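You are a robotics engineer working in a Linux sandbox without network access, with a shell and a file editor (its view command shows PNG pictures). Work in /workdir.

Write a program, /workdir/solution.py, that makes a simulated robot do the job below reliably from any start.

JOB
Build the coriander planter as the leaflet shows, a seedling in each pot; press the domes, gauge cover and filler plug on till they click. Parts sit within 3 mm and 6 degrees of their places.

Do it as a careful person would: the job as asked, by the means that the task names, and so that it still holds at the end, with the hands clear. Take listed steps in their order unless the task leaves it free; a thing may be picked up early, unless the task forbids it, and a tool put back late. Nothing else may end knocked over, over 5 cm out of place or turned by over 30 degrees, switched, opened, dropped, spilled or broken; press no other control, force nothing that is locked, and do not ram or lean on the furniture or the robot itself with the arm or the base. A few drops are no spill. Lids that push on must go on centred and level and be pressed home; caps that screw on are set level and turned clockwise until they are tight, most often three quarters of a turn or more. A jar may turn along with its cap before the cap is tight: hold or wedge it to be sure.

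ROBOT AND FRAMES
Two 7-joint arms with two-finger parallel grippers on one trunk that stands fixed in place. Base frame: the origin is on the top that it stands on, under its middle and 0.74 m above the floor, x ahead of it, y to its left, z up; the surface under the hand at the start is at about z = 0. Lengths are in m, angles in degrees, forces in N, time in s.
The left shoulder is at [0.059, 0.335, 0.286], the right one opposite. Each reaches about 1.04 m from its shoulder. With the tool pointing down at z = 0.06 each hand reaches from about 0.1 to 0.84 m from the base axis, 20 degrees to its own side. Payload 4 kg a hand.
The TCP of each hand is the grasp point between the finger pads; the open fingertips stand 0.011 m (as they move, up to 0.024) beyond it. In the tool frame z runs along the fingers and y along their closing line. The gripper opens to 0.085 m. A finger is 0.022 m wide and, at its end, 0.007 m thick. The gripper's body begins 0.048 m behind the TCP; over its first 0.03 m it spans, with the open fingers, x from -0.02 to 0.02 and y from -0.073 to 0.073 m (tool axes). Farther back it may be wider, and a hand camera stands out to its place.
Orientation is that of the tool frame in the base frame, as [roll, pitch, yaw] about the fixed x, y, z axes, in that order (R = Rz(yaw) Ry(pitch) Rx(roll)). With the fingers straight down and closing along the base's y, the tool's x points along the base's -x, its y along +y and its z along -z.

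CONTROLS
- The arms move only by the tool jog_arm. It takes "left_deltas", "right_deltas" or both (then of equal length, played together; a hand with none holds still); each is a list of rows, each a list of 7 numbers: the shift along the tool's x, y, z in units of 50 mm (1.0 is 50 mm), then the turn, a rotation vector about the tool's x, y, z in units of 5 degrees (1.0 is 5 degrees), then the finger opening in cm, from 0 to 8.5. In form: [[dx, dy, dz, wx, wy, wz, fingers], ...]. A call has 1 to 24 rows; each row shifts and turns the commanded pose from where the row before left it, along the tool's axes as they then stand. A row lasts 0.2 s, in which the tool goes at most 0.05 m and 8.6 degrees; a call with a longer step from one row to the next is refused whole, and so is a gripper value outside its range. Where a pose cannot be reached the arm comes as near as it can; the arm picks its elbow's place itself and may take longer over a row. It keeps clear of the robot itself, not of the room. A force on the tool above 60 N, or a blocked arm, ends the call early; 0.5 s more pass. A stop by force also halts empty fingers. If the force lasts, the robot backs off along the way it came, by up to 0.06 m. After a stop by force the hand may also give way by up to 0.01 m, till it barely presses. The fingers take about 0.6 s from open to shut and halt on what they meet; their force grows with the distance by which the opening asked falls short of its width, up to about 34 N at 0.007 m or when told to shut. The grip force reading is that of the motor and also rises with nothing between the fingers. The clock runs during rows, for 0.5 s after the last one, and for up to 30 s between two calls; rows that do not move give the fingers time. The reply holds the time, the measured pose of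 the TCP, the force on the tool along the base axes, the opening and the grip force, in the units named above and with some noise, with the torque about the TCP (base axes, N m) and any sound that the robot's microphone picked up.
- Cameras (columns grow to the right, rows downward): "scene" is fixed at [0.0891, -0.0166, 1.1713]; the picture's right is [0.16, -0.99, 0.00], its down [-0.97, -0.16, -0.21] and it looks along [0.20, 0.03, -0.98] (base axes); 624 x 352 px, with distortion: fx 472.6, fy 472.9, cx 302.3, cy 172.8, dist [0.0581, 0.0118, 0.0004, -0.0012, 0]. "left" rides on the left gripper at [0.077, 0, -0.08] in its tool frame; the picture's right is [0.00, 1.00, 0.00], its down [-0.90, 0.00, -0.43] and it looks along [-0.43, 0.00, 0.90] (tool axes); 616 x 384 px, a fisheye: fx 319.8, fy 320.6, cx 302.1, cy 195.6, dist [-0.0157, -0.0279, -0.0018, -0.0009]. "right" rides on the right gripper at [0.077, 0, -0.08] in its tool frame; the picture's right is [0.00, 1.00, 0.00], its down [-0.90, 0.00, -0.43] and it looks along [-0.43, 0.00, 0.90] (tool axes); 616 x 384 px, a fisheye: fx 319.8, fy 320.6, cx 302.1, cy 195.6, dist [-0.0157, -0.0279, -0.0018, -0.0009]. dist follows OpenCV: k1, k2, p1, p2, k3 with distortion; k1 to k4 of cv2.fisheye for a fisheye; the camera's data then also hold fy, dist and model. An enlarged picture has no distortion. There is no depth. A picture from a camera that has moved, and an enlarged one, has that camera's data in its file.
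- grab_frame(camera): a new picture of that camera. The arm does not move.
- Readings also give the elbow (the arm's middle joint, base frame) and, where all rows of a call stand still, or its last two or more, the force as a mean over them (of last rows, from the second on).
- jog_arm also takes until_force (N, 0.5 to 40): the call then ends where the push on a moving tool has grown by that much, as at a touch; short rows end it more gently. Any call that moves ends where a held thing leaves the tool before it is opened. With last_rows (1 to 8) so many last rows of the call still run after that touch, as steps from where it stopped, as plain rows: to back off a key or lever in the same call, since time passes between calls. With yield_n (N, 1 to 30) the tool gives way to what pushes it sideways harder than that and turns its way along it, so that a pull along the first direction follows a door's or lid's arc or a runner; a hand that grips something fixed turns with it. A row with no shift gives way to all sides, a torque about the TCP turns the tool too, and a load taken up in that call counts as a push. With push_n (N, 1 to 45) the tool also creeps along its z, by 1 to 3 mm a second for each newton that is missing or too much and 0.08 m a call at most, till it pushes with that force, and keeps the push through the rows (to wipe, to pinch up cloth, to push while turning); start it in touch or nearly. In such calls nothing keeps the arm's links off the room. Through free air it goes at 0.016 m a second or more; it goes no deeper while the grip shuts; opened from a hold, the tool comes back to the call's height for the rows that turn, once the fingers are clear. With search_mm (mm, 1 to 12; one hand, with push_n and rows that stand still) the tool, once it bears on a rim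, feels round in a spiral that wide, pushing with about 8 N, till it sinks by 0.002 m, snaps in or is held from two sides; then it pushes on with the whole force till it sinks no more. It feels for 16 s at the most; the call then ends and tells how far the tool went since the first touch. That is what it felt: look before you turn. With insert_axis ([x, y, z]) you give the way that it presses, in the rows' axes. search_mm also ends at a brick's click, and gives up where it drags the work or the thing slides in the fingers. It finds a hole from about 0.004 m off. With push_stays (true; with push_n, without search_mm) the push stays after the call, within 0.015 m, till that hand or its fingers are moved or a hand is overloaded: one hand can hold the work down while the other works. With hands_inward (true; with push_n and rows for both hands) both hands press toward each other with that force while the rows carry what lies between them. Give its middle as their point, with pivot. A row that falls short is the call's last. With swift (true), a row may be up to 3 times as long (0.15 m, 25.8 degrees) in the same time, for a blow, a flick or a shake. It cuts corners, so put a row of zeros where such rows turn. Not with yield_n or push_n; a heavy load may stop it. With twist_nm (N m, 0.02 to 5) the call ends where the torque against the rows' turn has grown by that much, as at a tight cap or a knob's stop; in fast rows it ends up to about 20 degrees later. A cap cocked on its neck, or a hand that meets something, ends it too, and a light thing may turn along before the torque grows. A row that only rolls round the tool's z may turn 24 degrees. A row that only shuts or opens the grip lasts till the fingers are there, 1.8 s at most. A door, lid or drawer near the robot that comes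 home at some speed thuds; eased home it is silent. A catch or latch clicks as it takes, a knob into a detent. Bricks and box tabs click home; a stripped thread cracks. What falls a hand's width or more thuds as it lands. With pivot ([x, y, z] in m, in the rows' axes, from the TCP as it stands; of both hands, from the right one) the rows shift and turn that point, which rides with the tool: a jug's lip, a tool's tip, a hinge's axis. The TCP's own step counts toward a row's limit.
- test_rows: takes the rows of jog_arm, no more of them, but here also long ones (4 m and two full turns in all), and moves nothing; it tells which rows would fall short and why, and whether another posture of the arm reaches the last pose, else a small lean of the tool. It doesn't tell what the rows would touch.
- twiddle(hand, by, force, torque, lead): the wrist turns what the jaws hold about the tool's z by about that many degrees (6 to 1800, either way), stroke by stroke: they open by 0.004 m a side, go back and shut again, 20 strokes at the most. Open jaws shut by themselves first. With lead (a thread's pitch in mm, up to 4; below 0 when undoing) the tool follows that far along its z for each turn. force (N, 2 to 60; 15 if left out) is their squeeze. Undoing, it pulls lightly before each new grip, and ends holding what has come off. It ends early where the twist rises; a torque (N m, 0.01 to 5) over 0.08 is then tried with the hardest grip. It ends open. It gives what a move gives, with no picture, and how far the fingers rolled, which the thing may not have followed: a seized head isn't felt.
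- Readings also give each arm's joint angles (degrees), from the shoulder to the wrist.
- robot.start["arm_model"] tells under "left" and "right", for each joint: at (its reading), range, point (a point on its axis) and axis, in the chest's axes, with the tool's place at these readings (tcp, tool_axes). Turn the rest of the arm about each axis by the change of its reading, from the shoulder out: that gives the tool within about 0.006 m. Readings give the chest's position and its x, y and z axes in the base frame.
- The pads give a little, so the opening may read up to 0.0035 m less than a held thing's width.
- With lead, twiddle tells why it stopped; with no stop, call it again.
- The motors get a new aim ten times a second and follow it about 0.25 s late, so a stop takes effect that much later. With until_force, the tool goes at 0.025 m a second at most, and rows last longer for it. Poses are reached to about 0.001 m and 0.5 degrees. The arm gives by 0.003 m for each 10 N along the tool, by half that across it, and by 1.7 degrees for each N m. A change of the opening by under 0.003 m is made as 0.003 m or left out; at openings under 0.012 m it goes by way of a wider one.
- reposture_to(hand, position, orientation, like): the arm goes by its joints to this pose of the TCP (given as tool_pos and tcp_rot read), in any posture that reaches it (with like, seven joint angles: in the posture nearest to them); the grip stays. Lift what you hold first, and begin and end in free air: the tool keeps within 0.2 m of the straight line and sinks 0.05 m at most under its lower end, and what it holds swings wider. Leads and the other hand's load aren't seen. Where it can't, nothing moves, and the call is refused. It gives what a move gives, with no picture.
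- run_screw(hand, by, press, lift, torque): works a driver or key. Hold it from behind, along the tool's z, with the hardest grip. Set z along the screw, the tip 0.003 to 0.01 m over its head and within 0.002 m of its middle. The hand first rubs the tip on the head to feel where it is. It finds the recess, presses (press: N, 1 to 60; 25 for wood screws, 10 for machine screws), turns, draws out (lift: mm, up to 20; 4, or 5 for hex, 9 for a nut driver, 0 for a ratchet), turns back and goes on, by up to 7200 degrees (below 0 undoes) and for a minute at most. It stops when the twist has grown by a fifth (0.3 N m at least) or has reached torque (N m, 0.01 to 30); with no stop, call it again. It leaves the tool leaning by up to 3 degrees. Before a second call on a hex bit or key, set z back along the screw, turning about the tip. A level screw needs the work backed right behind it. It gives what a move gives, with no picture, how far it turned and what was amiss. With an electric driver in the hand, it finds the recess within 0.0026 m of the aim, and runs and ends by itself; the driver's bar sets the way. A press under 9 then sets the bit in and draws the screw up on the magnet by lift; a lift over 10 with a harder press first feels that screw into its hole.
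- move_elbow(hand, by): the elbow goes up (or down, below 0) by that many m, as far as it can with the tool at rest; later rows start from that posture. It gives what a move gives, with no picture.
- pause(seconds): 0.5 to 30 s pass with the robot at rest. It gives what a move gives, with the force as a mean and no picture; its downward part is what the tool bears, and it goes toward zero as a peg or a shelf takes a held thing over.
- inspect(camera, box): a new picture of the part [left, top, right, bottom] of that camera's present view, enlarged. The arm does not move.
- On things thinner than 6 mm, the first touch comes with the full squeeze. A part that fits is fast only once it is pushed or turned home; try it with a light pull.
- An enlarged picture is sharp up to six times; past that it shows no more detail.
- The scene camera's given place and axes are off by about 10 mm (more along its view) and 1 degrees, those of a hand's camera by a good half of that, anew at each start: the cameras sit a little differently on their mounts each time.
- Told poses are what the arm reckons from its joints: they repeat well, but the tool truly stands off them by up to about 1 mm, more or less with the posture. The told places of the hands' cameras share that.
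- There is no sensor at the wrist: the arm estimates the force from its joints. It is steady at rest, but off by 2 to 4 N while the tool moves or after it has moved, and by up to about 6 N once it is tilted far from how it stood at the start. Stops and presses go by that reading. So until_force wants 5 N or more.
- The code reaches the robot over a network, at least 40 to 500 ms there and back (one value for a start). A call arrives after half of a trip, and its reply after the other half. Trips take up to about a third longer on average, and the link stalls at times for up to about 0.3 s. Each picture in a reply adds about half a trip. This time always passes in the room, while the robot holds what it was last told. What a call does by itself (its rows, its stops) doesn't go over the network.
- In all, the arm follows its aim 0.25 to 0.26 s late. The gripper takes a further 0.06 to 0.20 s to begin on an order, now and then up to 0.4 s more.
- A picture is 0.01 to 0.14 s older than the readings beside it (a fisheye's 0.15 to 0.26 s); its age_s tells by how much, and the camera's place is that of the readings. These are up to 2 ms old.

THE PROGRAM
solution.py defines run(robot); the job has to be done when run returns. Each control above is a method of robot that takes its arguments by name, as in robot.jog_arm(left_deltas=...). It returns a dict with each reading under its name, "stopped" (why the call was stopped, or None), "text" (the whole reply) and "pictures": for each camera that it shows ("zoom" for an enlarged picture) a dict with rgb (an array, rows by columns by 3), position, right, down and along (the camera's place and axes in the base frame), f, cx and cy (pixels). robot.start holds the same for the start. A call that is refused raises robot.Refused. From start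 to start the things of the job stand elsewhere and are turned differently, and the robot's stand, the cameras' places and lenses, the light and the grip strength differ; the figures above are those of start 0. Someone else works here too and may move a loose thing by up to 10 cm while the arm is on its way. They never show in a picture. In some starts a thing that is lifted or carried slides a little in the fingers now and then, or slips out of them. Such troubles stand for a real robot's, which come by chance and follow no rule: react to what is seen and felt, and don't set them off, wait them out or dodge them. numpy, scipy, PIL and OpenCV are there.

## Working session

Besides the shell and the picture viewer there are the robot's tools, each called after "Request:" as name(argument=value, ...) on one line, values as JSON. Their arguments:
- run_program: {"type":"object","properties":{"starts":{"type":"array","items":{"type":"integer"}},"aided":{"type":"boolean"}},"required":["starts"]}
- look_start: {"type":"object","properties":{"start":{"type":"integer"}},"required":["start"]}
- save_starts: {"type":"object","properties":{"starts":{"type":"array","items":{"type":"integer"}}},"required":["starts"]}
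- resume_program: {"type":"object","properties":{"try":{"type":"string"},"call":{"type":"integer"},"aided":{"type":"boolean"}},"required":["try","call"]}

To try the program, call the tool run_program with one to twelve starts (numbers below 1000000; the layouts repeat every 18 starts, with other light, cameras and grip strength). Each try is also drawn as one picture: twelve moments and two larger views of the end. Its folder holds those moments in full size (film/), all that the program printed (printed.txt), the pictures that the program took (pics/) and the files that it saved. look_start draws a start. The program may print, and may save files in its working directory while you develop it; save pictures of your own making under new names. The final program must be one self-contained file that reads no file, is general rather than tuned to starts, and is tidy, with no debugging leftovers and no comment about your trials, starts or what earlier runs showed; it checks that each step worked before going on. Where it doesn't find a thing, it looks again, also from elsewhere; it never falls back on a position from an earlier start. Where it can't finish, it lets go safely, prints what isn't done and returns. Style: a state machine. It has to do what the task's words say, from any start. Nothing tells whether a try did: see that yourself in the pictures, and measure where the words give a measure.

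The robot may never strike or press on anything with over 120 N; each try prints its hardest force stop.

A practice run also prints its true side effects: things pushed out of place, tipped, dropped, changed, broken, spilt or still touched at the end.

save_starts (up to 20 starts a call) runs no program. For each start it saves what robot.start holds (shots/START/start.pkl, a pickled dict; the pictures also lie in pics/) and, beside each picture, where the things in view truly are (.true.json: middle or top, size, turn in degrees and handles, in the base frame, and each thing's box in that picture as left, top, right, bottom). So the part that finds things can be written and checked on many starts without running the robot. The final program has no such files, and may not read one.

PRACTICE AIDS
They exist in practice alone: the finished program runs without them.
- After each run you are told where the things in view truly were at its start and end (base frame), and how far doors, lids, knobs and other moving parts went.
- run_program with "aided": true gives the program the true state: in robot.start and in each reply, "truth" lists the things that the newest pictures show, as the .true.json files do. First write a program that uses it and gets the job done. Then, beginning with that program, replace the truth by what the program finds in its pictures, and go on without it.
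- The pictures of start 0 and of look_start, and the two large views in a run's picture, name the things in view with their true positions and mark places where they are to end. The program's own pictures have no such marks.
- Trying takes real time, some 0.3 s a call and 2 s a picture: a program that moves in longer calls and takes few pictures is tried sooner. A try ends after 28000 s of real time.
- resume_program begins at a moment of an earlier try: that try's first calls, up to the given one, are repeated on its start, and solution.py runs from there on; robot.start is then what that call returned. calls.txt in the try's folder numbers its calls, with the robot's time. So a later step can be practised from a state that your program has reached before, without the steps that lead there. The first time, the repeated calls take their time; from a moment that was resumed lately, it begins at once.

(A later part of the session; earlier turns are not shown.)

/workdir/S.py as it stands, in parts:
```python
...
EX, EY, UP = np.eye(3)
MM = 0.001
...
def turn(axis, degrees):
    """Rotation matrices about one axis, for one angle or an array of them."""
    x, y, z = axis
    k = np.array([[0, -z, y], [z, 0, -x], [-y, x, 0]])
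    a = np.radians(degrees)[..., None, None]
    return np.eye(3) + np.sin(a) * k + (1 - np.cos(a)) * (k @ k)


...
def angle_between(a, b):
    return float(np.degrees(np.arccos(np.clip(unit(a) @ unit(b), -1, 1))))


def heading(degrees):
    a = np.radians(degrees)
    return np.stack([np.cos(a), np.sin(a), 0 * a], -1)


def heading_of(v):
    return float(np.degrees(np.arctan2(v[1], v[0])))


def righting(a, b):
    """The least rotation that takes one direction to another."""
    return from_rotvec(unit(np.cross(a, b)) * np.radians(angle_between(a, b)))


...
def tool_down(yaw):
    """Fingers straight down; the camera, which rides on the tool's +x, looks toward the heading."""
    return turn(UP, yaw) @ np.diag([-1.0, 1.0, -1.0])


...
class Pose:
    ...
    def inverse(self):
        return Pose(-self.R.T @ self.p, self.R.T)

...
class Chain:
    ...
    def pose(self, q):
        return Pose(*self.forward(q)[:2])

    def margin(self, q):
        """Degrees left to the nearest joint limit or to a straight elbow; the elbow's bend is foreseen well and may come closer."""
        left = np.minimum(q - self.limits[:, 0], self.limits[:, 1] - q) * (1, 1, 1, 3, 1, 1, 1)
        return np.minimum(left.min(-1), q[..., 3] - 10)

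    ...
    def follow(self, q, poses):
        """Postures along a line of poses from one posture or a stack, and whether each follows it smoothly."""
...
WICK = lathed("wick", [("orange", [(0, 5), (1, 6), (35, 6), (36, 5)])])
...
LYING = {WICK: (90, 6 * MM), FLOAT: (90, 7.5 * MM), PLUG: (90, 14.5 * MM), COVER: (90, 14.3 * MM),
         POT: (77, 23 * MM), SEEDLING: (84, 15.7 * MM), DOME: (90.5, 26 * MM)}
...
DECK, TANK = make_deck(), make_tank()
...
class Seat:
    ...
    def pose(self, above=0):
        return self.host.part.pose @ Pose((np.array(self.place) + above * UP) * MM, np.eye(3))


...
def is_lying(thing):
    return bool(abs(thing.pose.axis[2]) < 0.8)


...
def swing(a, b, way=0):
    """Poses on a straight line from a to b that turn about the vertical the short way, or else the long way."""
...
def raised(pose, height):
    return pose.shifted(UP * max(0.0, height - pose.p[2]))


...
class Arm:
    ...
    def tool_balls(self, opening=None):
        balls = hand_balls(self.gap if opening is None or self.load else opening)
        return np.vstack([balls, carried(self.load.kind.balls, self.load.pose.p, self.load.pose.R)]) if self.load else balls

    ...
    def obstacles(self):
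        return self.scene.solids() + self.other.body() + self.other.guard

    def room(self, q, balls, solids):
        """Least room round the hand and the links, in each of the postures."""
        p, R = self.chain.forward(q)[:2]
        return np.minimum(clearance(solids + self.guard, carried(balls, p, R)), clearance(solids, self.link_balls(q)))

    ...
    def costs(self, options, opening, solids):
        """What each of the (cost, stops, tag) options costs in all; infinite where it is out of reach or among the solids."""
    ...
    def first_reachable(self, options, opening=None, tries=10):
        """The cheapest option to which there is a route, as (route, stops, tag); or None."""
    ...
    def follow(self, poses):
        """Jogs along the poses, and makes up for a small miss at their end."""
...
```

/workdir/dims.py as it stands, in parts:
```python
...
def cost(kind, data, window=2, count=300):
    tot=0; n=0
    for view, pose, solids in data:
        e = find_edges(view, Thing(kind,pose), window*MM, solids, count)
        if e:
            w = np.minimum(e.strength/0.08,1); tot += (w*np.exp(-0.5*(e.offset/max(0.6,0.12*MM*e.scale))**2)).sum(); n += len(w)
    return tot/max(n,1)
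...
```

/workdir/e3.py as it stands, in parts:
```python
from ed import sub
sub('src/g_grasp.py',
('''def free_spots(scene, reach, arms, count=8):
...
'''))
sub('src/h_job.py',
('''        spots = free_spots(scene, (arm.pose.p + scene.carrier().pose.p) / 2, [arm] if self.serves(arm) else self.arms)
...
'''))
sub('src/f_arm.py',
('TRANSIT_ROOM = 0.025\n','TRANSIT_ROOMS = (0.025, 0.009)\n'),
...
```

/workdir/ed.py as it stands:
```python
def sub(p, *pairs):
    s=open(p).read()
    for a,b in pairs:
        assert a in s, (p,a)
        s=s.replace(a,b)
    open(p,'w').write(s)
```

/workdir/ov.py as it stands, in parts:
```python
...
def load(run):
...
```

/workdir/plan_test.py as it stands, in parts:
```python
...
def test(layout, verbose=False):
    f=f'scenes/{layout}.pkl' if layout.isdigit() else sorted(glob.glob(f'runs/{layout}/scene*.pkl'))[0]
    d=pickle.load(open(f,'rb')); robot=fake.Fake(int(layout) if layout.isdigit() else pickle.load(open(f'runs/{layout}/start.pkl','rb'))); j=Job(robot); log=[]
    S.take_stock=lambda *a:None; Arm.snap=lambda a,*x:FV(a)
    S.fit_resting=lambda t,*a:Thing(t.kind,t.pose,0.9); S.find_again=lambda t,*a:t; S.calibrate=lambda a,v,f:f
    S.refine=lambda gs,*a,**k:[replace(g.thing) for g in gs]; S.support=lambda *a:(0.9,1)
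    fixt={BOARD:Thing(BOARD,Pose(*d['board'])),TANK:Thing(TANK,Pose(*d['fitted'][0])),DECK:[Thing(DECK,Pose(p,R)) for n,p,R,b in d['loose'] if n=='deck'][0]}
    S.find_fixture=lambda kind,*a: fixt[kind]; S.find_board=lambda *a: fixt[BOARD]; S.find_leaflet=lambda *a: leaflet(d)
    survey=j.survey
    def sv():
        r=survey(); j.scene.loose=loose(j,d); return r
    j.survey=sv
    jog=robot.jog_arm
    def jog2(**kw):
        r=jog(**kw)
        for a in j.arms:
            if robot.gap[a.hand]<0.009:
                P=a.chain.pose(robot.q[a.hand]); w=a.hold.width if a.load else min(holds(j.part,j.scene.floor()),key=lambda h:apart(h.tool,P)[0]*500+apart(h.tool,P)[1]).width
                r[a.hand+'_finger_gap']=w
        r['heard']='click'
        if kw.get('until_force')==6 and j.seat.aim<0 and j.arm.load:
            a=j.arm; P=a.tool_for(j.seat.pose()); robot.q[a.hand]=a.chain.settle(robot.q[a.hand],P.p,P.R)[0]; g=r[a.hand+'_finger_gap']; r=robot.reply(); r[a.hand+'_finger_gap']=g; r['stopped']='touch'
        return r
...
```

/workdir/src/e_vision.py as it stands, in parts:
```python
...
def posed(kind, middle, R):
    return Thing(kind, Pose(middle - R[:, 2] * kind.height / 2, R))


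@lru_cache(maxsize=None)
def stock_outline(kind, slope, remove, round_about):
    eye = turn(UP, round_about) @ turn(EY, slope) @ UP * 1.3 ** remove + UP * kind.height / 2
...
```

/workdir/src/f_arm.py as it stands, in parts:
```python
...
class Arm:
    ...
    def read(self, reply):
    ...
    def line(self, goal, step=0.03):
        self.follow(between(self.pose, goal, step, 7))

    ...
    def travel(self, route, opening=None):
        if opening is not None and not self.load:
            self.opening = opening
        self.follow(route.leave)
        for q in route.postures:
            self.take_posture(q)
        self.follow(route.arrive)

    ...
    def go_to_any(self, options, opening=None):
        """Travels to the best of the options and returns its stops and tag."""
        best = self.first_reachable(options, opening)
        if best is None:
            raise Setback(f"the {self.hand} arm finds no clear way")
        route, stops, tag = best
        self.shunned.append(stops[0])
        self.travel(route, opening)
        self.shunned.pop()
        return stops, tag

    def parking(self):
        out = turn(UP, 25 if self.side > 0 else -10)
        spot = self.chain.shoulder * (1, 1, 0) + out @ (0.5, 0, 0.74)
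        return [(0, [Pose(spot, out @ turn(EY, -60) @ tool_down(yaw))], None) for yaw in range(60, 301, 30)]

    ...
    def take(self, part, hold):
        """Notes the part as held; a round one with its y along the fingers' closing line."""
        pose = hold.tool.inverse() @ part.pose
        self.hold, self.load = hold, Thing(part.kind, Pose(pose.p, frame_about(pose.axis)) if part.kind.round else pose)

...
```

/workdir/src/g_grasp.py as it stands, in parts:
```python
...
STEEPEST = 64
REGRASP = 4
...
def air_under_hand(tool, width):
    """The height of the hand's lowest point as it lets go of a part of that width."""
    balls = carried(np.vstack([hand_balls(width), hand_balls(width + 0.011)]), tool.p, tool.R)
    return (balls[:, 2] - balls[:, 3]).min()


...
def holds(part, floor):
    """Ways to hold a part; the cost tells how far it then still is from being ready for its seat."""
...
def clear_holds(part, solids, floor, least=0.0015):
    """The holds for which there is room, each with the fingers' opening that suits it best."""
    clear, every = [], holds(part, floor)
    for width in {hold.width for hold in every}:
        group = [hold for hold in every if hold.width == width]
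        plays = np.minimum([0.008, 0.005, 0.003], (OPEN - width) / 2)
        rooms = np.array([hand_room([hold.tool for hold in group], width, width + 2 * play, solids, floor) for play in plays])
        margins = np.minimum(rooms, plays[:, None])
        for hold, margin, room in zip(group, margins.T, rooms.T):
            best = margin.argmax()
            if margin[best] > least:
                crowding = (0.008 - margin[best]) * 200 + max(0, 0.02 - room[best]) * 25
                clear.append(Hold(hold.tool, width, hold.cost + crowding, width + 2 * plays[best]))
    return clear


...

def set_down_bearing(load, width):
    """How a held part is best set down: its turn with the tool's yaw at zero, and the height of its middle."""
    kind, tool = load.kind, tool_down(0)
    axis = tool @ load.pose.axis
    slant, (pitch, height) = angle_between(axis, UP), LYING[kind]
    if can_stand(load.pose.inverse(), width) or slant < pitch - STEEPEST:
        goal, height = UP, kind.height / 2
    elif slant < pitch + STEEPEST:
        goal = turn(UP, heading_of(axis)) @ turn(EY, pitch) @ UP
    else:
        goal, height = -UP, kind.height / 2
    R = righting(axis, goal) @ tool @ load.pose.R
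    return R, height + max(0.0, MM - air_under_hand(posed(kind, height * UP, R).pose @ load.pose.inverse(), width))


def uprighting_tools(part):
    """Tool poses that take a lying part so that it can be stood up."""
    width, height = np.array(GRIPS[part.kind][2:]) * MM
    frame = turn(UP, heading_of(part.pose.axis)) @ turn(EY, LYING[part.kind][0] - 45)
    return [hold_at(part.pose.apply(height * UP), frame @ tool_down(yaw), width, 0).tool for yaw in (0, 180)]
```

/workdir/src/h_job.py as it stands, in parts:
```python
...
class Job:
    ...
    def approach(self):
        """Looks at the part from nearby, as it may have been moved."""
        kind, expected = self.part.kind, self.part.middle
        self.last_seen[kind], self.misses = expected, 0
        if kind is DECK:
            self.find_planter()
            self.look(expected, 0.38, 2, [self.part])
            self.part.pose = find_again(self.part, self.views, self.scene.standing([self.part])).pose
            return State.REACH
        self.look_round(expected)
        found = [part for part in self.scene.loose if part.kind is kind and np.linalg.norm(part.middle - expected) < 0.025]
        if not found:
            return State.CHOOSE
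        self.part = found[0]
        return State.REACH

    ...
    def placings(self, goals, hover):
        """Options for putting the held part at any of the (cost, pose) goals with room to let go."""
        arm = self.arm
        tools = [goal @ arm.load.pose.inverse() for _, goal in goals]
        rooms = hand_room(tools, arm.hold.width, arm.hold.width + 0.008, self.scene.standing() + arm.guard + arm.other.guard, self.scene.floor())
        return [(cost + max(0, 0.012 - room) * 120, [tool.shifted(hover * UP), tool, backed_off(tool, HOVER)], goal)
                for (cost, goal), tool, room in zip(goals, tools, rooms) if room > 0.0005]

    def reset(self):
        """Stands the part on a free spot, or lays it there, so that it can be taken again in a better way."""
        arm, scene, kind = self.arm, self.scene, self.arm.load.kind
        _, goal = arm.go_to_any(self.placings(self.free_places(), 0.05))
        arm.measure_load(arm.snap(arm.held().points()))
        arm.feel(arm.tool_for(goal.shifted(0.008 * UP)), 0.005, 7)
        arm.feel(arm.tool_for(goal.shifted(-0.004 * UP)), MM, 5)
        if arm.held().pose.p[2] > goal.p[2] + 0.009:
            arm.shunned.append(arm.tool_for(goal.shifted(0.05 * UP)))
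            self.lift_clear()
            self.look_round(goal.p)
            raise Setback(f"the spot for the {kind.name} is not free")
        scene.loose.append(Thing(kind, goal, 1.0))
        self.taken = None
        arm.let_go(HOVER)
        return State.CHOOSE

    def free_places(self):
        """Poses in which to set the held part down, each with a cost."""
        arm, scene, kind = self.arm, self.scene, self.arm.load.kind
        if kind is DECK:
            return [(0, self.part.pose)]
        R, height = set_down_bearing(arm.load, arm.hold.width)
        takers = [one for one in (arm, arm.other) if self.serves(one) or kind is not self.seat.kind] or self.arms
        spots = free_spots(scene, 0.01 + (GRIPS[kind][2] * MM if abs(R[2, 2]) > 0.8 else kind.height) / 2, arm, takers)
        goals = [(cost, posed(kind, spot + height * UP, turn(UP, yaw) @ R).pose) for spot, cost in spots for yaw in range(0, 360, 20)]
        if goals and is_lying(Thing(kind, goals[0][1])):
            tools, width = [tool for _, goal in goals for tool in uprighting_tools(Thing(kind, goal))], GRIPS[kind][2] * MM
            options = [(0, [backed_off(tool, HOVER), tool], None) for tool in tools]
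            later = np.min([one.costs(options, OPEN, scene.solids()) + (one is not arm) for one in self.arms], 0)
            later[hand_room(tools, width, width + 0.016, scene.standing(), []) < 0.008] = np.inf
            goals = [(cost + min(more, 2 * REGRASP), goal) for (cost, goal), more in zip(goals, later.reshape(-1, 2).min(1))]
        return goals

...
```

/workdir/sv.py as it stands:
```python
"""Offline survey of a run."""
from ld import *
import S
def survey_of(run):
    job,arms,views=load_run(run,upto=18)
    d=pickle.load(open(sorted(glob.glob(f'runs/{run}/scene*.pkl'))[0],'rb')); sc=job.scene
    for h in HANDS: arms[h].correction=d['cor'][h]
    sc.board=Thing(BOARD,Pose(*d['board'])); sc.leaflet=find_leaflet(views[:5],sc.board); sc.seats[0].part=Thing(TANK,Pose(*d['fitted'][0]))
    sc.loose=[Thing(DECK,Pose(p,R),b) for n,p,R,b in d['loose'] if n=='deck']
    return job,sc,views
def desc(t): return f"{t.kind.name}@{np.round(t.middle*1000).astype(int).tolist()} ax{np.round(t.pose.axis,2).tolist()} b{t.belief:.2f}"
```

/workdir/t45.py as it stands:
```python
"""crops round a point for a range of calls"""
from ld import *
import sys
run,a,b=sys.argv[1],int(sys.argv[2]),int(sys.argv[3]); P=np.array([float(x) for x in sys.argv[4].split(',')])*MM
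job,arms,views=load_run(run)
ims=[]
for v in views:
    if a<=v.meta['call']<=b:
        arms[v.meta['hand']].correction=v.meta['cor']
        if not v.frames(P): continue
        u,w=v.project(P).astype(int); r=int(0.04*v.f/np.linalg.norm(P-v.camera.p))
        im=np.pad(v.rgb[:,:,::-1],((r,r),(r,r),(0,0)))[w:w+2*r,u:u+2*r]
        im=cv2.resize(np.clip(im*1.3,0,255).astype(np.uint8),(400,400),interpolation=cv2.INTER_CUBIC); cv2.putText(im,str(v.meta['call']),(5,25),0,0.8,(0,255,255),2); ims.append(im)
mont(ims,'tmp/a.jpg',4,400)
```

```bash
cd /workdir && export OMP_NUM_THREADS=1 && sed -i 's/S.find_fixture=lambda kind,\*a: fixt\[kind\]/S.find_fixture=lambda kind,*a: [fixt[kind]]/' plan_test.py && (timeout 280 python3 plan_test.py 021_start59 021_start70 021_start68 > tmp/o1.txt 2>&1 &); timeout 280 python3 plan_test.py 021_start82 021_start71 021_start56; sleep 15; cat tmp/o1.txt
```

```text
  missing dome
The planter is built.
layout 021_start82: robot 1046s calls 433 rep 7 cpu 94s setbacks 0 | wiR0.0 wiR0.1 wiR~4.1 wiR0.0 wiR~5.1 wiL0.0 deL0.3 flR~4.0 flR0.0 fiR~4.2 fiL0.0 gaR~6.3 gaR0.0 poL0.0 poL0.2 poR0.0 poR~6.0 poR0.0 seL0.0 seL0.0 seR0.0 seL~12.2 seL~4.0 seL0.0 doR~4.0 doR0.0 doR~4.7 doR0.0 doR~4.9 doR0.0
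reset: the right arm finds no clear way
reset: the right arm finds no clear way
reset: the right arm finds no clear way
reset: the right arm finds no clear way
reset: the right arm finds no clear way
reset: the right arm finds no clear way
reset: the right arm finds no clear way
reset: the right arm finds no clear way
Not fitted: wick, deck, float, filler plug, gauge cover, pot, pot, pot, pot, seedling, seedling, seedling, seedling, dome, dome, dome, dome
layout 021_start71: robot 244s calls 103 rep 2 cpu 46s setbacks 8 | wiR0.0 wiR0.3 wiR~4.5 wiR0.0 wiR~8.0 wiR~4.5
reset: the left arm finds no clear way
The planter is built.
layout 021_start56: robot 1118s calls 472 rep 12 cpu 136s setbacks 1 | wiR0.0 wiL0.2 wiR~5.3 wiR0.0 wiR~4.3 wiR0.0 deR0.0 flR~4.0 flR0.0 fiR~4.3 fiL0.0 gaR~8.7 gaR~4.0 gaL0.0 poL0.0 poL0.0 poL~4.0 poL0.0 poL~6.0 poL0.0 seL0.0 seL0.0 seR0.0 seR0.0 doR~5.2 doR0.0 doR~6.4 doR0.0 doR~7.5 doR0.0 doR~9.7 doR~4.0 doR0.0
choose: the right arm finds no clear way
choose: the right arm finds no clear way
The planter is built.
layout 021_start59: robot 1169s calls 487 rep 7 cpu 122s setbacks 2 | wiL0.1 wiL0.0 wiL~4.3 wiL0.0 wiR~4.6 wiR0.1 deR0.0 flR0.0 fiL0.2 gaR~4.7 gaR0.0 poL0.0 poL~4.0 poL0.0 poL~4.3 poL0.0 poL~10.5 poL~4.2 poR0.0 seL0.0 seL0.0 seL0.0 seR~4.2 seL0.0 doR~5.8 doR0.0 doR~5.3 doR0.0 doR~9.3 doR~4.2 doL0.0 doR~10.3 doR~4.3 doR0.0
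  missing dome
The planter is built.
layout 021_start70: robot 1034s calls 433 rep 8 cpu 87s setbacks 0 | wiR0.1 wiR0.0 wiR0.2 wiL0.1 deL0.0 flR0.0 fiR~4.1 fiR0.0 gaR~8.1 gaR~4.2 gaL0.0 poL0.0 poL0.0 poL0.0 poL~9.8 poL~4.1 poL0.0 seL0.0 seL0.0 seL~4.0 seL0.0 seL~8.8 seL~4.3 seL0.0 doR~5.0 doR0.0 doR~5.2 doR0.0 doR~5.2 doR0.0
```

```bash
cd /workdir && export OMP_NUM_THREADS=1 && cat > t51.py <<'E'
import sys, S, numpy as np, plan_test
from S import *
from sv import desc
class Stop(Exception): pass
orig=Arm.go_to_any
def gta(a,options,opening=None):
    try: return orig(a,options,opening)
    except Setback as e:
        if 'no clear way' not in str(e): raise
        print(a.hand,'at',a.pose.p.round(3),'q',a.q.round(0),'margin',a.chain.margin(a.q),'tilt',angle_between(a.pose.axis,-UP),'load',a.load and desc(a.load),'n',len(options), 'other', a.other.pose.p.round(3))
        if options:
            c=a.costs(options,opening,a.obstacles()); print('finite',np.isfinite(c).sum(),'room now',a.room(a.q,a.tool_balls(opening),a.obstacles()))
            for tries in (60,): print(tries,a.first_reachable(options,opening,tries) is not None)
            for lift in (0.16,0.25,0.36):
                leave=swing(a.pose,raised(a.pose,lift)); out,sm=a.chain.follow(a.q,leave); print(lift,sm,a.chain.margin(out).round(0),(a.room(out,a.tool_balls(opening),a.obstacles())*1000).round(0))
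        raise Stop
Arm.go_to_any=gta
for r in sys.argv[1:]:
    try: plan_test.test(r)
    except Stop: pass
E
(timeout 280 python3 t51.py 021_start59 > tmp/o1.txt 2>&1 &); timeout 280 python3 t51.py 021_start71 021_start56; sleep 5; cat tmp/o1.txt
```

```text
right at [ 0.484 -0.444  0.079] q [-16.  35. -24. 123.  77.  38.  49.] margin 66.60000000000001 tilt 27.00000000020846 load wick@[-1, 0, 26] ax[0.89, 0.0, -0.45] b0.00 n 37 other [0.513 0.541 0.74 ]
finite 4 room now 0.04992146510607339
60 False
0.16 True [72. 73.] [50. 50.]
0.25 True [73. 72. 68. 63.] [50. 50. 50. 50.]
0.36 True [72. 73. 69. 64. 59. 54. 48.] [50. 50. 50. 50. 50. 50. 50.]
left at [0.066 0.221 0.09 ] q [ -34.  -43. -151.  134.    6.   50. -113.] margin 23.599999999999994 tilt 48.565876658006715 load pot@[-1, 0, 25] ax[-0.57, 0.0, -0.82] b0.00 n 85 other [ 0.553 -0.417  0.74 ]
finite 68 room now 0.007923023327127928
60 False
0.16 True [26. 27.] [ 8. -3.]
0.25 True [26. 28. 29. 30.] [ 5. -3. -3. -3.]
0.36 True [26. 28. 29. 30. 25. 17.  9.] [ 5. -3. -3. -3. -3. -3.  3.]
right at [0.439 0.002 0.102] q [-15.  53. -40. 125.  64. -23.   7.] margin 59.10000000000001 tilt 55.00000000013356 load None n 9 other [0.513 0.541 0.74 ]
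finite 9 room now 0.029575040596231186
60 False
0.16 True [60. 62.] [45. 37.]
0.25 False [60. 64. 55. 63.] [ 50.  13. -71. -55.]
0.36 False [61. 65. 67. 67. 67. 69.] [ 50. -27. -41. -52. -55. -54.]
```

```bash
cd /workdir && export OMP_NUM_THREADS=1 && grep -n "wick" runs/021_start68/log.txt | grep -E "aim|held" | cut -c1-160; timeout 100 python3 t45.py 021_start68 0 190 157,-164,6
```

```text
28:[ 127.9 c44 cpu52]     aim wick@[381, -383, 30] ax[-0.0, 0.0, 1.0] b0.95 shift [0.1, 0.4, -0.2] all 0.94 close 0.93/1.2
31:[ 137.7 c49 cpu52]     held wick@[381, -383, 30] ax[-0.0, 0.0, 1.0] b0.95 gap 11.9 w 12.0 open 28.0 cost 0.0 tilt 0 slant 0 foot [0.0, 0.0, 45.5] ax [-0.  0.
49:[ 166.8 c65 cpu59]     aim wick@[170, -51, 18] ax[0.0, -0.0, 1.0] b0.96 shift [-0.3, 0.5, -0.2] all 0.96 close 0.91/1.2
52:[ 176.0 c70 cpu59]     held wick@[170, -51, 18] ax[0.0, -0.0, 1.0] b0.96 gap 11.9 w 12.0 open 28.0 cost 0.1 tilt 0 slant 0 foot [-0.0, 0.0, 45.5] ax [ 0. -0.
70:[ 206.7 c86 cpu66]     aim wick@[392, -225, 30] ax[0.0, 0.0, 1.0] b0.85 shift [0.0, -0.1, -0.1] all 0.90 close 0.93/1.1
73:[ 216.1 c91 cpu66]     held wick@[392, -225, 30] ax[0.0, 0.0, 1.0] b0.85 gap 11.9 w 12.0 open 28.0 cost 0.4 tilt 0 slant 0 foot [0.0, -0.0, 45.5] ax [ 0. -0.
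131:[ 398.9 c170 cpu99]     aim wick@[157, -165, 6] ax[1.0, -0.08, -0.02] b0.96 shift [-0.0, -0.1, 0.1] all 0.97 close 0.93/1.2
134:[ 408.3 c175 cpu99]     held wick@[157, -165, 6] ax[1.0, -0.08, -0.02] b0.96 gap 11.9 w 12.0 open 28.0 cost 8.0 tilt 24 slant 115 foot [-26.3, 0.0, 13.1] ax
146:[ 454.6 c191 cpu104]     aim wick@[150, -76, 5] ax[-0.77, -0.64, 0.02] b0.87 shift [0.1, 0.1, -0.1] all 0.88 close 0.86/1.2
149:[ 463.7 c196 cpu104]     held wick@[150, -76, 5] ax[-0.77, -0.64, 0.02] b0.87 gap 11.9 w 12.0 open 28.0 cost 4.5 tilt 25 slant 63 foot [-16.5, 0.0, 34.0] ax
161:[ 505.3 c213 cpu113]     aim wick@[609, 484, 18] ax[0.0, -0.0, 1.0] b0.87 shift [-0.1, 0.1, -0.2] all 0.91 close 0.93/1.2
164:[ 514.9 c218 cpu113]     held wick@[609, 484, 18] ax[0.0, -0.0, 1.0] b0.87 gap 11.9 w 12.0 open 28.0 cost 0.0 tilt 0 slant 0 foot [0.0, 0.0, 45.5] ax [ 0. -
```

View /workdir/tmp/a.jpg

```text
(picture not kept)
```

```bash
cd /workdir && export OMP_NUM_THREADS=1 && python3 - <<'E'
from ed import sub
import re
s=open('src/g_grasp.py').read()
a=s.index('def set_down_bearing'); b=s.index('def uprighting_tools')
s=s[:a]+'''def set_down_bearings(load, width):
    """The ways to set a held part down, each as a cost, its turn with the tool's yaw at zero, and the height of its middle."""
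    kind, tool = load.kind, tool_down(0)
    axis, (pitch, lying_height) = tool @ load.pose.axis, LYING[kind]
    goals = [(UP, kind.height / 2), (turn(UP, heading_of(axis)) @ turn(EY, pitch) @ UP, lying_height), (-UP, kind.height / 2)]
    ways = []
    for regrasps, (goal, height) in enumerate(goals):
        if angle_between(axis, goal) < STEEPEST + 6:
            R = righting(axis, goal) @ tool @ load.pose.R
            drop = max(0.0, MM - air_under_hand(posed(kind, height * UP, R).pose @ load.pose.inverse(), width))
            ways.append((regrasps * (REGRASP + 2) + drop / MM, R, height + drop))
    return ways


'''+s[b:]
open('src/g_grasp.py','w').write(s)
sub('src/g_grasp.py',
('''    clear, every = [], holds(part, floor)
''','''    clear, every = [], holds(part, floor) + (holds(upended(part), floor) if part.kind is WICK and is_lying(part) else [])
'''))
sub('src/e_vision.py',
('''@lru_cache(maxsize=None)
def stock_outline''','''def upended(thing):
    return posed(thing.kind, thing.middle, thing.pose.R @ turn(EY, 180))


@lru_cache(maxsize=None)
def stock_outline'''))
sub('src/f_arm.py',
('''        """Notes the part as held; a round one with its y along the fingers' closing line."""
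        pose''','''        """Notes the part as held: a round one with its y along the fingers' closing line, a wick with either end as its top."""
        if part.kind is WICK and part.pose.axis @ hold.tool.axis > 0:
            part = upended(part)
        pose'''),
('''        """Travels to the best of the options and returns its stops and tag."""
        best = self.first_reachable(options, opening)
        if best is None:
''','''        """Travels to the best of the options, if need be by way of freer air, and returns its stops and tag."""
        best = self.first_reachable(options, opening)
        if best is None:
            out = self.first_reachable(self.ways_out(), opening)
            if out:
                self.travel(out[0], opening)
            best = self.first_reachable(options, opening, 30)
        if best is None:
'''),
('''    def parking(self):''','''    def ways_out(self):
        """Options that bring the hand some way toward the air over the table's middle."""
        middle, upright = np.array([0.35, 0.15 * self.side, 0.35]), righting(self.pose.axis, -UP) @ self.pose.R
        spots = [self.pose.p + 0.09 * heading(towards) + up * UP for towards in range(0, 360, 45) for up in (0.02, 0.09)]
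        return [(10 * np.linalg.norm(p - middle) + cost, [Pose(p, R)], None) for p in spots for cost, R in enumerate((upright, self.pose.R))]

    def parking(self):'''))
sub('src/h_job.py',
('''        _, goal = arm.go_to_any(self.placings(self.free_places(), 0.05))
''','''        if kind is DECK:
            goals = [(0, self.part.pose)]
        else:
            goals = [goal for way in set_down_bearings(arm.load, arm.hold.width) for goal in self.free_places(*way)]
        _, goal = arm.go_to_any(self.placings(goals, 0.05))
'''),
('''    def free_places(self):
        """Poses in which to set the held part down, each with a cost."""
        arm, scene, kind = self.arm, self.scene, self.arm.load.kind
        if kind is DECK:
            return [(0, self.part.pose)]
        R, height = set_down_bearing(arm.load, arm.hold.width)
''','''    def free_places(self, extra, R, height):
        """Poses in which to set the held part down with that bearing, each with a cost."""
        arm, scene, kind = self.arm, self.scene, self.arm.load.kind
'''),
('goals = [(cost, posed(kind, spot','goals = [(cost + extra, posed(kind, spot'),
('''        arm = self.arm
        tools = [goal @''','''        if not goals:
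            return []
        arm = self.arm
        tools = [goal @'''))
E
python3 build.py x_debug.py; sed -i 's/min(holds(j.part,j.scene.floor()),key/min([j.arm.hold],key/' plan_test.py; (timeout 500 python3 plan_test.py 021_start59 021_start68 021_start62 > tmp/o1.txt 2>&1 &); timeout 500 python3 plan_test.py 021_start71 021_start56 021_start66; sleep 15; cat tmp/o1.txt
```

```text
  missing dome
The planter is built.
layout 021_start71: robot 1114s calls 457 rep 18 cpu 101s setbacks 0 | wiR0.0 wiR0.3 wiR~4.5 wiR0.0 wiR~8.0 wiR~4.0 wiR0.0 deL0.0 flR~4.0 flR0.0 fiR0.3 gaR~10.2 gaR~4.2 gaL0.0 poL0.0 poL0.0 poR0.0 poL~4.1 poL0.0 seL0.0 seR0.2 seL~4.0 seL0.0 seL~4.0 seL0.0 doR0.0 doR~8.0 doR~4.2 doR0.0 doR~10.5 doR~4.0 doR0.0
The planter is built.
layout 021_start56: robot 1129s calls 474 rep 12 cpu 146s setbacks 0 | wiR0.0 wiL0.2 wiR~5.3 wiR0.0 wiR~4.3 wiR0.0 deR0.0 flR~4.0 flR0.0 fiR~4.3 fiL0.0 gaR~8.7 gaR~4.0 gaL0.0 poL0.0 poL0.0 poL~4.0 poL0.0 poL~6.0 poL0.0 seL0.0 seL0.0 seR0.0 seR0.0 doR~5.2 doR0.0 doR~6.4 doR0.0 doR~7.5 doR0.0 doR~9.7 doR~4.0 doR0.0
  missing pot
The planter is built.
layout 021_start66: robot 1006s calls 415 rep 16 cpu 113s setbacks 0 | wiR0.3 wiL0.3 wiL0.5 wiL~4.4 wiL0.0 deL2.0 flR0.0 fiL0.2 gaR~5.1 gaL0.0 poL0.0 poL0.0 poL~4.3 poR0.0 seL0.0 seL0.0 seL0.0 seL~8.0 seL~4.0 seL0.0 doR~4.0 doR0.0 doR~4.5 doR0.0 doR~5.0 doR0.0 doR~4.3 doL0.0
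The planter is built.
layout 021_start59: robot 1153s calls 484 rep 2 cpu 121s setbacks 0 | wiL0.1 wiL0.0 wiL~4.3 wiL0.0 wiR~4.6 wiR0.1 deR0.0 flR0.0 fiL0.2 gaR~4.7 gaR0.0 poL0.0 poL~4.0 poL0.0 poL~4.3 poL0.0 poL~10.5 poL~4.2 poR0.0 seL0.0 seL0.0 seL0.0 seR~4.2 seL0.0 doR~5.8 doR0.0 doR~5.3 doR0.0 doR~9.3 doR~4.2 doL0.0 doR~10.2 doR~4.2 doR0.0
  missing pot
  missing dome
The planter is built.
layout 021_start68: robot 853s calls 356 rep 11 cpu 84s setbacks 0 | wiR0.0 wiR0.0 wiR0.5 wiL~4.2 wiR~4.0 wiR0.0 deR0.0 flR0.0 fiR0.2 gaR~4.5 gaR0.0 poL0.0 poL0.0 poR0.1 seL0.0 seL0.0 seL0.0 seL0.0 doR~4.0 doR0.0 doR~4.6 doR0.0 doR~6.3 doR0.0
reach: the left arm finds no way to the wick
choose: no filler plug can be taken
choose: no filler plug can be taken
choose: no filler plug can be taken
choose: no filler plug can be taken
choose: no filler plug can be taken
choose: no filler plug can be taken
choose: no filler plug can be taken
Not fitted: filler plug, gauge cover, pot, pot, pot, pot, seedling, seedling, seedling, seedling, dome, dome, dome, dome
layout 021_start62: robot 522s calls 214 rep 5 cpu 52s setbacks 8 | wiR0.1 wiR1.1 wiR~4.2 wiR0.0 doR~7.2 wiR~4.2 wiL0.0 deR0.0 flR~4.0 flR0.0 doR~5.2 doR~8.8
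```

```bash
cd /workdir && ls && wc -l src/*.py && ls runs | tail -15
```

```text
S.py
S_old1.py
build.py
cal1.py
cal5.pkl
crop.py
dims.py
dome_stats.py
dome_stats2.py
e1.py
e2.py
e3.py
ed.py
explore1.py
fake.py
ih.py
inhand.py
kin0.py
ld.py
lg.sh
lib0.py
m1.py
m2.py
m3.py
m4.py
mont.py
off.py
ov.py
pics
plan_test.py
room.py
rp.py
runs
scenes
shots
slips.py
solution.py
src
src_old1
src_old2
src_old3
src_old4
src_old5
start0
sv.py
t1.py
t10.py
t11.py
t12.py
t13.py
t14.py
t15.py
t16.py
t17.py
t18.py
t19.py
t2.py
t20.py
t21.py
t22.py
t23.py
t24.py
t25.py
t26.py
t27.py
t28.py
t3.py
t30.py
t31.py
t32.py
t33.py
t34.py
t35.py
t36.py
t37.py
t38.py
t39.py
t4.py
t40.py
t41.py
t42.py
t43.py
t44.py
t45.py
t46.py
t47.py
t48.py
t49.py
t5.py
t50.py
t51.py
t6.py
t7.py
t8.py
t9.py
tmp
top.py
x_debug.py
x_probe.py
x_short.txt
x_survey.py
   112 src/a_geom.py
    92 src/b_kin.py
   118 src/c_shapes.py
   224 src/d_kinds.py
   286 src/e_vision.py
   203 src/e_x_find.py
   411 src/f_arm.py
   155 src/g_grasp.py
   435 src/h_job.py
  2036 total
020_start61
020_start63
020_start64
020_start65
021_start56
021_start59
021_start62
021_start66
021_start67
021_start68
021_start69
021_start70
021_start71
021_start75
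021_start82
```

```bash
cd /workdir && cat src/g_grasp.py
```

```text
# ---------------------------------------------------------------- ways to hold a part

# In mm: the width and the fingertips' height for a hold from above; the width and the pads' height for a slanted one.
GRIPS = {WICK: (12, 21, 12, 24), FLOAT: (15, 82, 15, 85), PLUG: (29.4, 12, 29.4, 20), COVER: (29.3, 24, 29.5, 30),
         POT: (46.7, 41.2, 56, 37.6), SEEDLING: (35.4, 45, 35.4, 47), DOME: (53, 44, 53, 48)}
# The width and the pads' height for holds nearer the foot, where there is no room for the others.
LOW_GRIPS = {WICK: (12, 12), FLOAT: (15, 35), COVER: (29.8, 14), POT: (40, 13), SEEDLING: (31, 20), DOME: (53.2, 20)}
SLANTS = (180,) + tuple(side * slant for slant in (20, 35, 45, 55, 63, 90, 115, 135) for side in (1, -1))
STEEPEST = 64
REGRASP = 4


@dataclass
class Hold:
    """A tool pose that takes a part, the part's width there, and how far the fingers open for it."""
    tool: Pose
    width: float
    cost: float
    opening: float = OPEN

    def is_from_above(self, part):
        return angle_between(self.tool.axis, -part.pose.axis) < 5


def hold_at(tip, R, width, cost):
    return Hold(Pose(tip - fingertip(width) * R[:, 2], R), width, cost)


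def lifted(tool, part):
    return tool.shifted((0.09 if part.perched else 0.05) * UP)


def deck_holds(deck):
    """By the handle, or by the web between the middle holes."""
    ways = [((0, 45, 14), 0, 10, 0), ((np.mean(STATIONS[1:3]), 0, 3), 90, 21, 2), ((np.mean(STATIONS[2:]), 0, 3), 90, 21, 2.5)]
    return [hold_at(deck.pose.apply(np.array(tip) * MM), deck.pose.R @ tool_down(yaw + flip), width * MM, cost)
            for tip, yaw, width, cost in ways for flip in (0, 180)]


def air_under_hand(tool, width):
    """The height of the hand's lowest point as it lets go of a part of that width."""
    balls = carried(np.vstack([hand_balls(width), hand_balls(width + 0.011)]), tool.p, tool.R)
    return (balls[:, 2] - balls[:, 3]).min()


def can_stand(tool, width):
    """Whether a part can be stood on the table from this hold, given in the part's frame."""
    return angle_between(tool.axis, -UP) < STEEPEST + 6 and air_under_hand(tool, width) > 0.001


def holds(part, floor):
    """Ways to hold a part; the cost tells how far it then still is from being ready for its seat."""
    if not part.kind.round:
        return deck_holds(part)
    top_width, tip_height, *side_grip = np.array(GRIPS[part.kind]) * MM
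    axis = part.pose.axis
    frame = Pose(part.pose.p, turn(UP, heading_of(axis)) @ turn(EY, angle_between(axis, UP)))

    def bearings(slant, yaw=0):
        every = frame.R @ turn(UP, np.arange(0, 360, 15.0)) @ turn(EY, slant) @ tool_down(yaw)
        return [R for R in every if angle_between(R[:, 2], -UP) < STEEPEST and abs(R[2, 1]) < 0.6]

    def slanted(width, height, cost):
        found = [hold_at(frame.apply(height * UP) + PAD * R[:, 2], R, width,
                         cost + 2 * abs(R[2, 1]) + max(0, angle_between(R[:, 2], -UP) - 50, abs(slant) % 90 - 50) / 25)
                 for slant in SLANTS for R in bearings(slant)]
        return [replace(hold, cost=hold.cost + REGRASP * (1 if can_stand(frame.inverse() @ hold.tool, width) else 2))
                for hold in off_the_floor(found, part, floor)]

    sideways = slanted(*side_grip, 0) + (slanted(*np.array(LOW_GRIPS[part.kind]) * MM, 2) if is_lying(part) and part.kind in LOW_GRIPS else [])
    by_its_ends = [hold_at(part.middle + min(PAD, 0.028 - top_width / 2) * R[:, 2], R, part.kind.height, 2 * REGRASP + 1.5)
                   for R in bearings(90, 90) + bearings(90, 270) if is_lying(part) and part.kind in (WICK, *FLAT_TOPPED)]
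    return [hold_at(frame.apply(tip_height * UP), R, top_width, 0) for R in bearings(0)] + sideways + off_the_floor(by_its_ends, part, floor)


def off_the_floor(holds, part, floor):
    """Holds of one width, drawn back till the fingertips clear the floor; without those whose pads would then miss the part."""
    if not holds:
        return []
    axis, width = part.pose.axis, holds[0].width
    p, R = stacked([hold.tool for hold in holds])
    tips = np.vstack([balls[balls[:, 2] > -0.01] for balls in (hand_balls(width), hand_balls(min(OPEN, width + 0.016)))])
    back = -unit(R[..., 2] - np.outer(R[..., 2] @ axis, axis)) if is_lying(part) else np.tile(UP, (len(holds), 1))
    lifts, sunk = np.zeros((len(holds), 1)), max(0, -clearance(floor, np.insert(part.pose.apply(part.kind.skin), 3, 0, 1)))
    for _ in range(4):
        lifts[:, 0] += np.maximum(0.0017 - clearance(floor, carried(tips, p + lifts * back, R)), 0) / np.maximum(back[:, 2], 0.3)
    return [replace(hold, tool=hold.tool.shifted(lift * way)) for hold, lift, way in zip(holds, lifts, back)
            if lift - sunk < PAD * np.abs(way @ hold.tool.R[:, ::2]).sum() - 0.0033]


def hand_room(tools, width, opening, solids, floor, load=None):
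    """For each tool pose, the least room round the hand on its way in and as it shuts; negative where the floor is in the way."""
    p, R = stacked(tools)
    opened = hand_balls(opening)
    balls = np.vstack([hand_balls(width), opened] + [opened - (0, 0, back, 0) for back in (0.012, 0.03, 0.055)])
    balls = carried(balls, p, R)
    return np.where(clearance(floor, balls) > 0.0003, clearance(solids, balls), -1)


def clear_holds(part, solids, floor, least=0.0015):
    """The holds for which there is room, each with the fingers' opening that suits it best."""
    clear, every = [], holds(part, floor) + (holds(upended(part), floor) if part.kind is WICK and is_lying(part) else [])
    for width in {hold.width for hold in every}:
        group = [hold for hold in every if hold.width == width]
        plays = np.minimum([0.008, 0.005, 0.003], (OPEN - width) / 2)
        rooms = np.array([hand_room([hold.tool for hold in group], width, width + 2 * play, solids, floor) for play in plays])
        margins = np.minimum(rooms, plays[:, None])
        for hold, margin, room in zip(group, margins.T, rooms.T):
            best = margin.argmax()
            if margin[best] > least:
                crowding = (0.008 - margin[best]) * 200 + max(0, 0.02 - room[best]) * 25
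                clear.append(Hold(hold.tool, width, hold.cost + crowding, width + 2 * plays[best]))
    return clear


def free_spots(scene, radius, giver, takers, count=8):
    """Level spots of that radius where one arm can leave a part for any of the takers, each with a cost."""
    low, high = scene.table_top()
    spots = grid(np.maximum(low + 0.1, (0.15, -1)), high - 0.1, 0.02, scene.ground).reshape(-1, 3)
    ring = spots[:, None] + radius * heading(np.arange(0, 360, 30))
    spots = spots[(np.ptp(scene.ground(ring), axis=1) < MM) & (spots[:, 2] < 0.014)]
    handy = {arm: arm.reaches_down(spots + 0.04 * UP) & (np.linalg.norm(spots - arm.chain.shoulder, axis=1) > 0.4) for arm in (giver, *takers)}
    balls = np.stack([np.c_[spots + UP * height, np.zeros(len(spots))] for height in (0.01, 0.04, 0.08)], 1)
    room = clearance(scene.standing(), balls, 0.09)
    way = np.linalg.norm(spots - (giver.pose.p + scene.carrier().pose.p) / 2, axis=1)
    cost = (0.09 - room) * 40 + way * 2 + 1.5 * ~handy[giver] + 0.5 * ~handy[takers[0]]
    cost[(room < max(radius, 0.035)) | ~np.any([handy[arm] for arm in takers], 0)] = np.inf
    chosen = []
    while len(chosen) < count and np.isfinite(cost.min()):
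        chosen.append((spots[cost.argmin()], cost.min()))
        cost[np.linalg.norm(spots - chosen[-1][0], axis=1) < 0.06] = np.inf
    return chosen


def set_down_bearings(load, width):
    """The ways to set a held part down, each as a cost, its turn with the tool's yaw at zero, and the height of its middle."""
    kind, tool = load.kind, tool_down(0)
    axis, (pitch, lying_height) = tool @ load.pose.axis, LYING[kind]
    goals = [(UP, kind.height / 2), (turn(UP, heading_of(axis)) @ turn(EY, pitch) @ UP, lying_height), (-UP, kind.height / 2)]
    ways = []
    for regrasps, (goal, height) in enumerate(goals):
        if angle_between(axis, goal) < STEEPEST + 6:
            R = righting(axis, goal) @ tool @ load.pose.R
            drop = max(0.0, MM - air_under_hand(posed(kind, height * UP, R).pose @ load.pose.inverse(), width))
            ways.append((regrasps * (REGRASP + 2) + drop / MM, R, height + drop))
    return ways


def uprighting_tools(part):
    """Tool poses that take a lying part so that it can be stood up."""
    width, height = np.array(GRIPS[part.kind][2:]) * MM
    frame = turn(UP, heading_of(part.pose.axis)) @ turn(EY, LYING[part.kind][0] - 45)
    return [hold_at(part.pose.apply(height * UP), frame @ tool_down(yaw), width, 0).tool for yaw in (0, 180)]
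```

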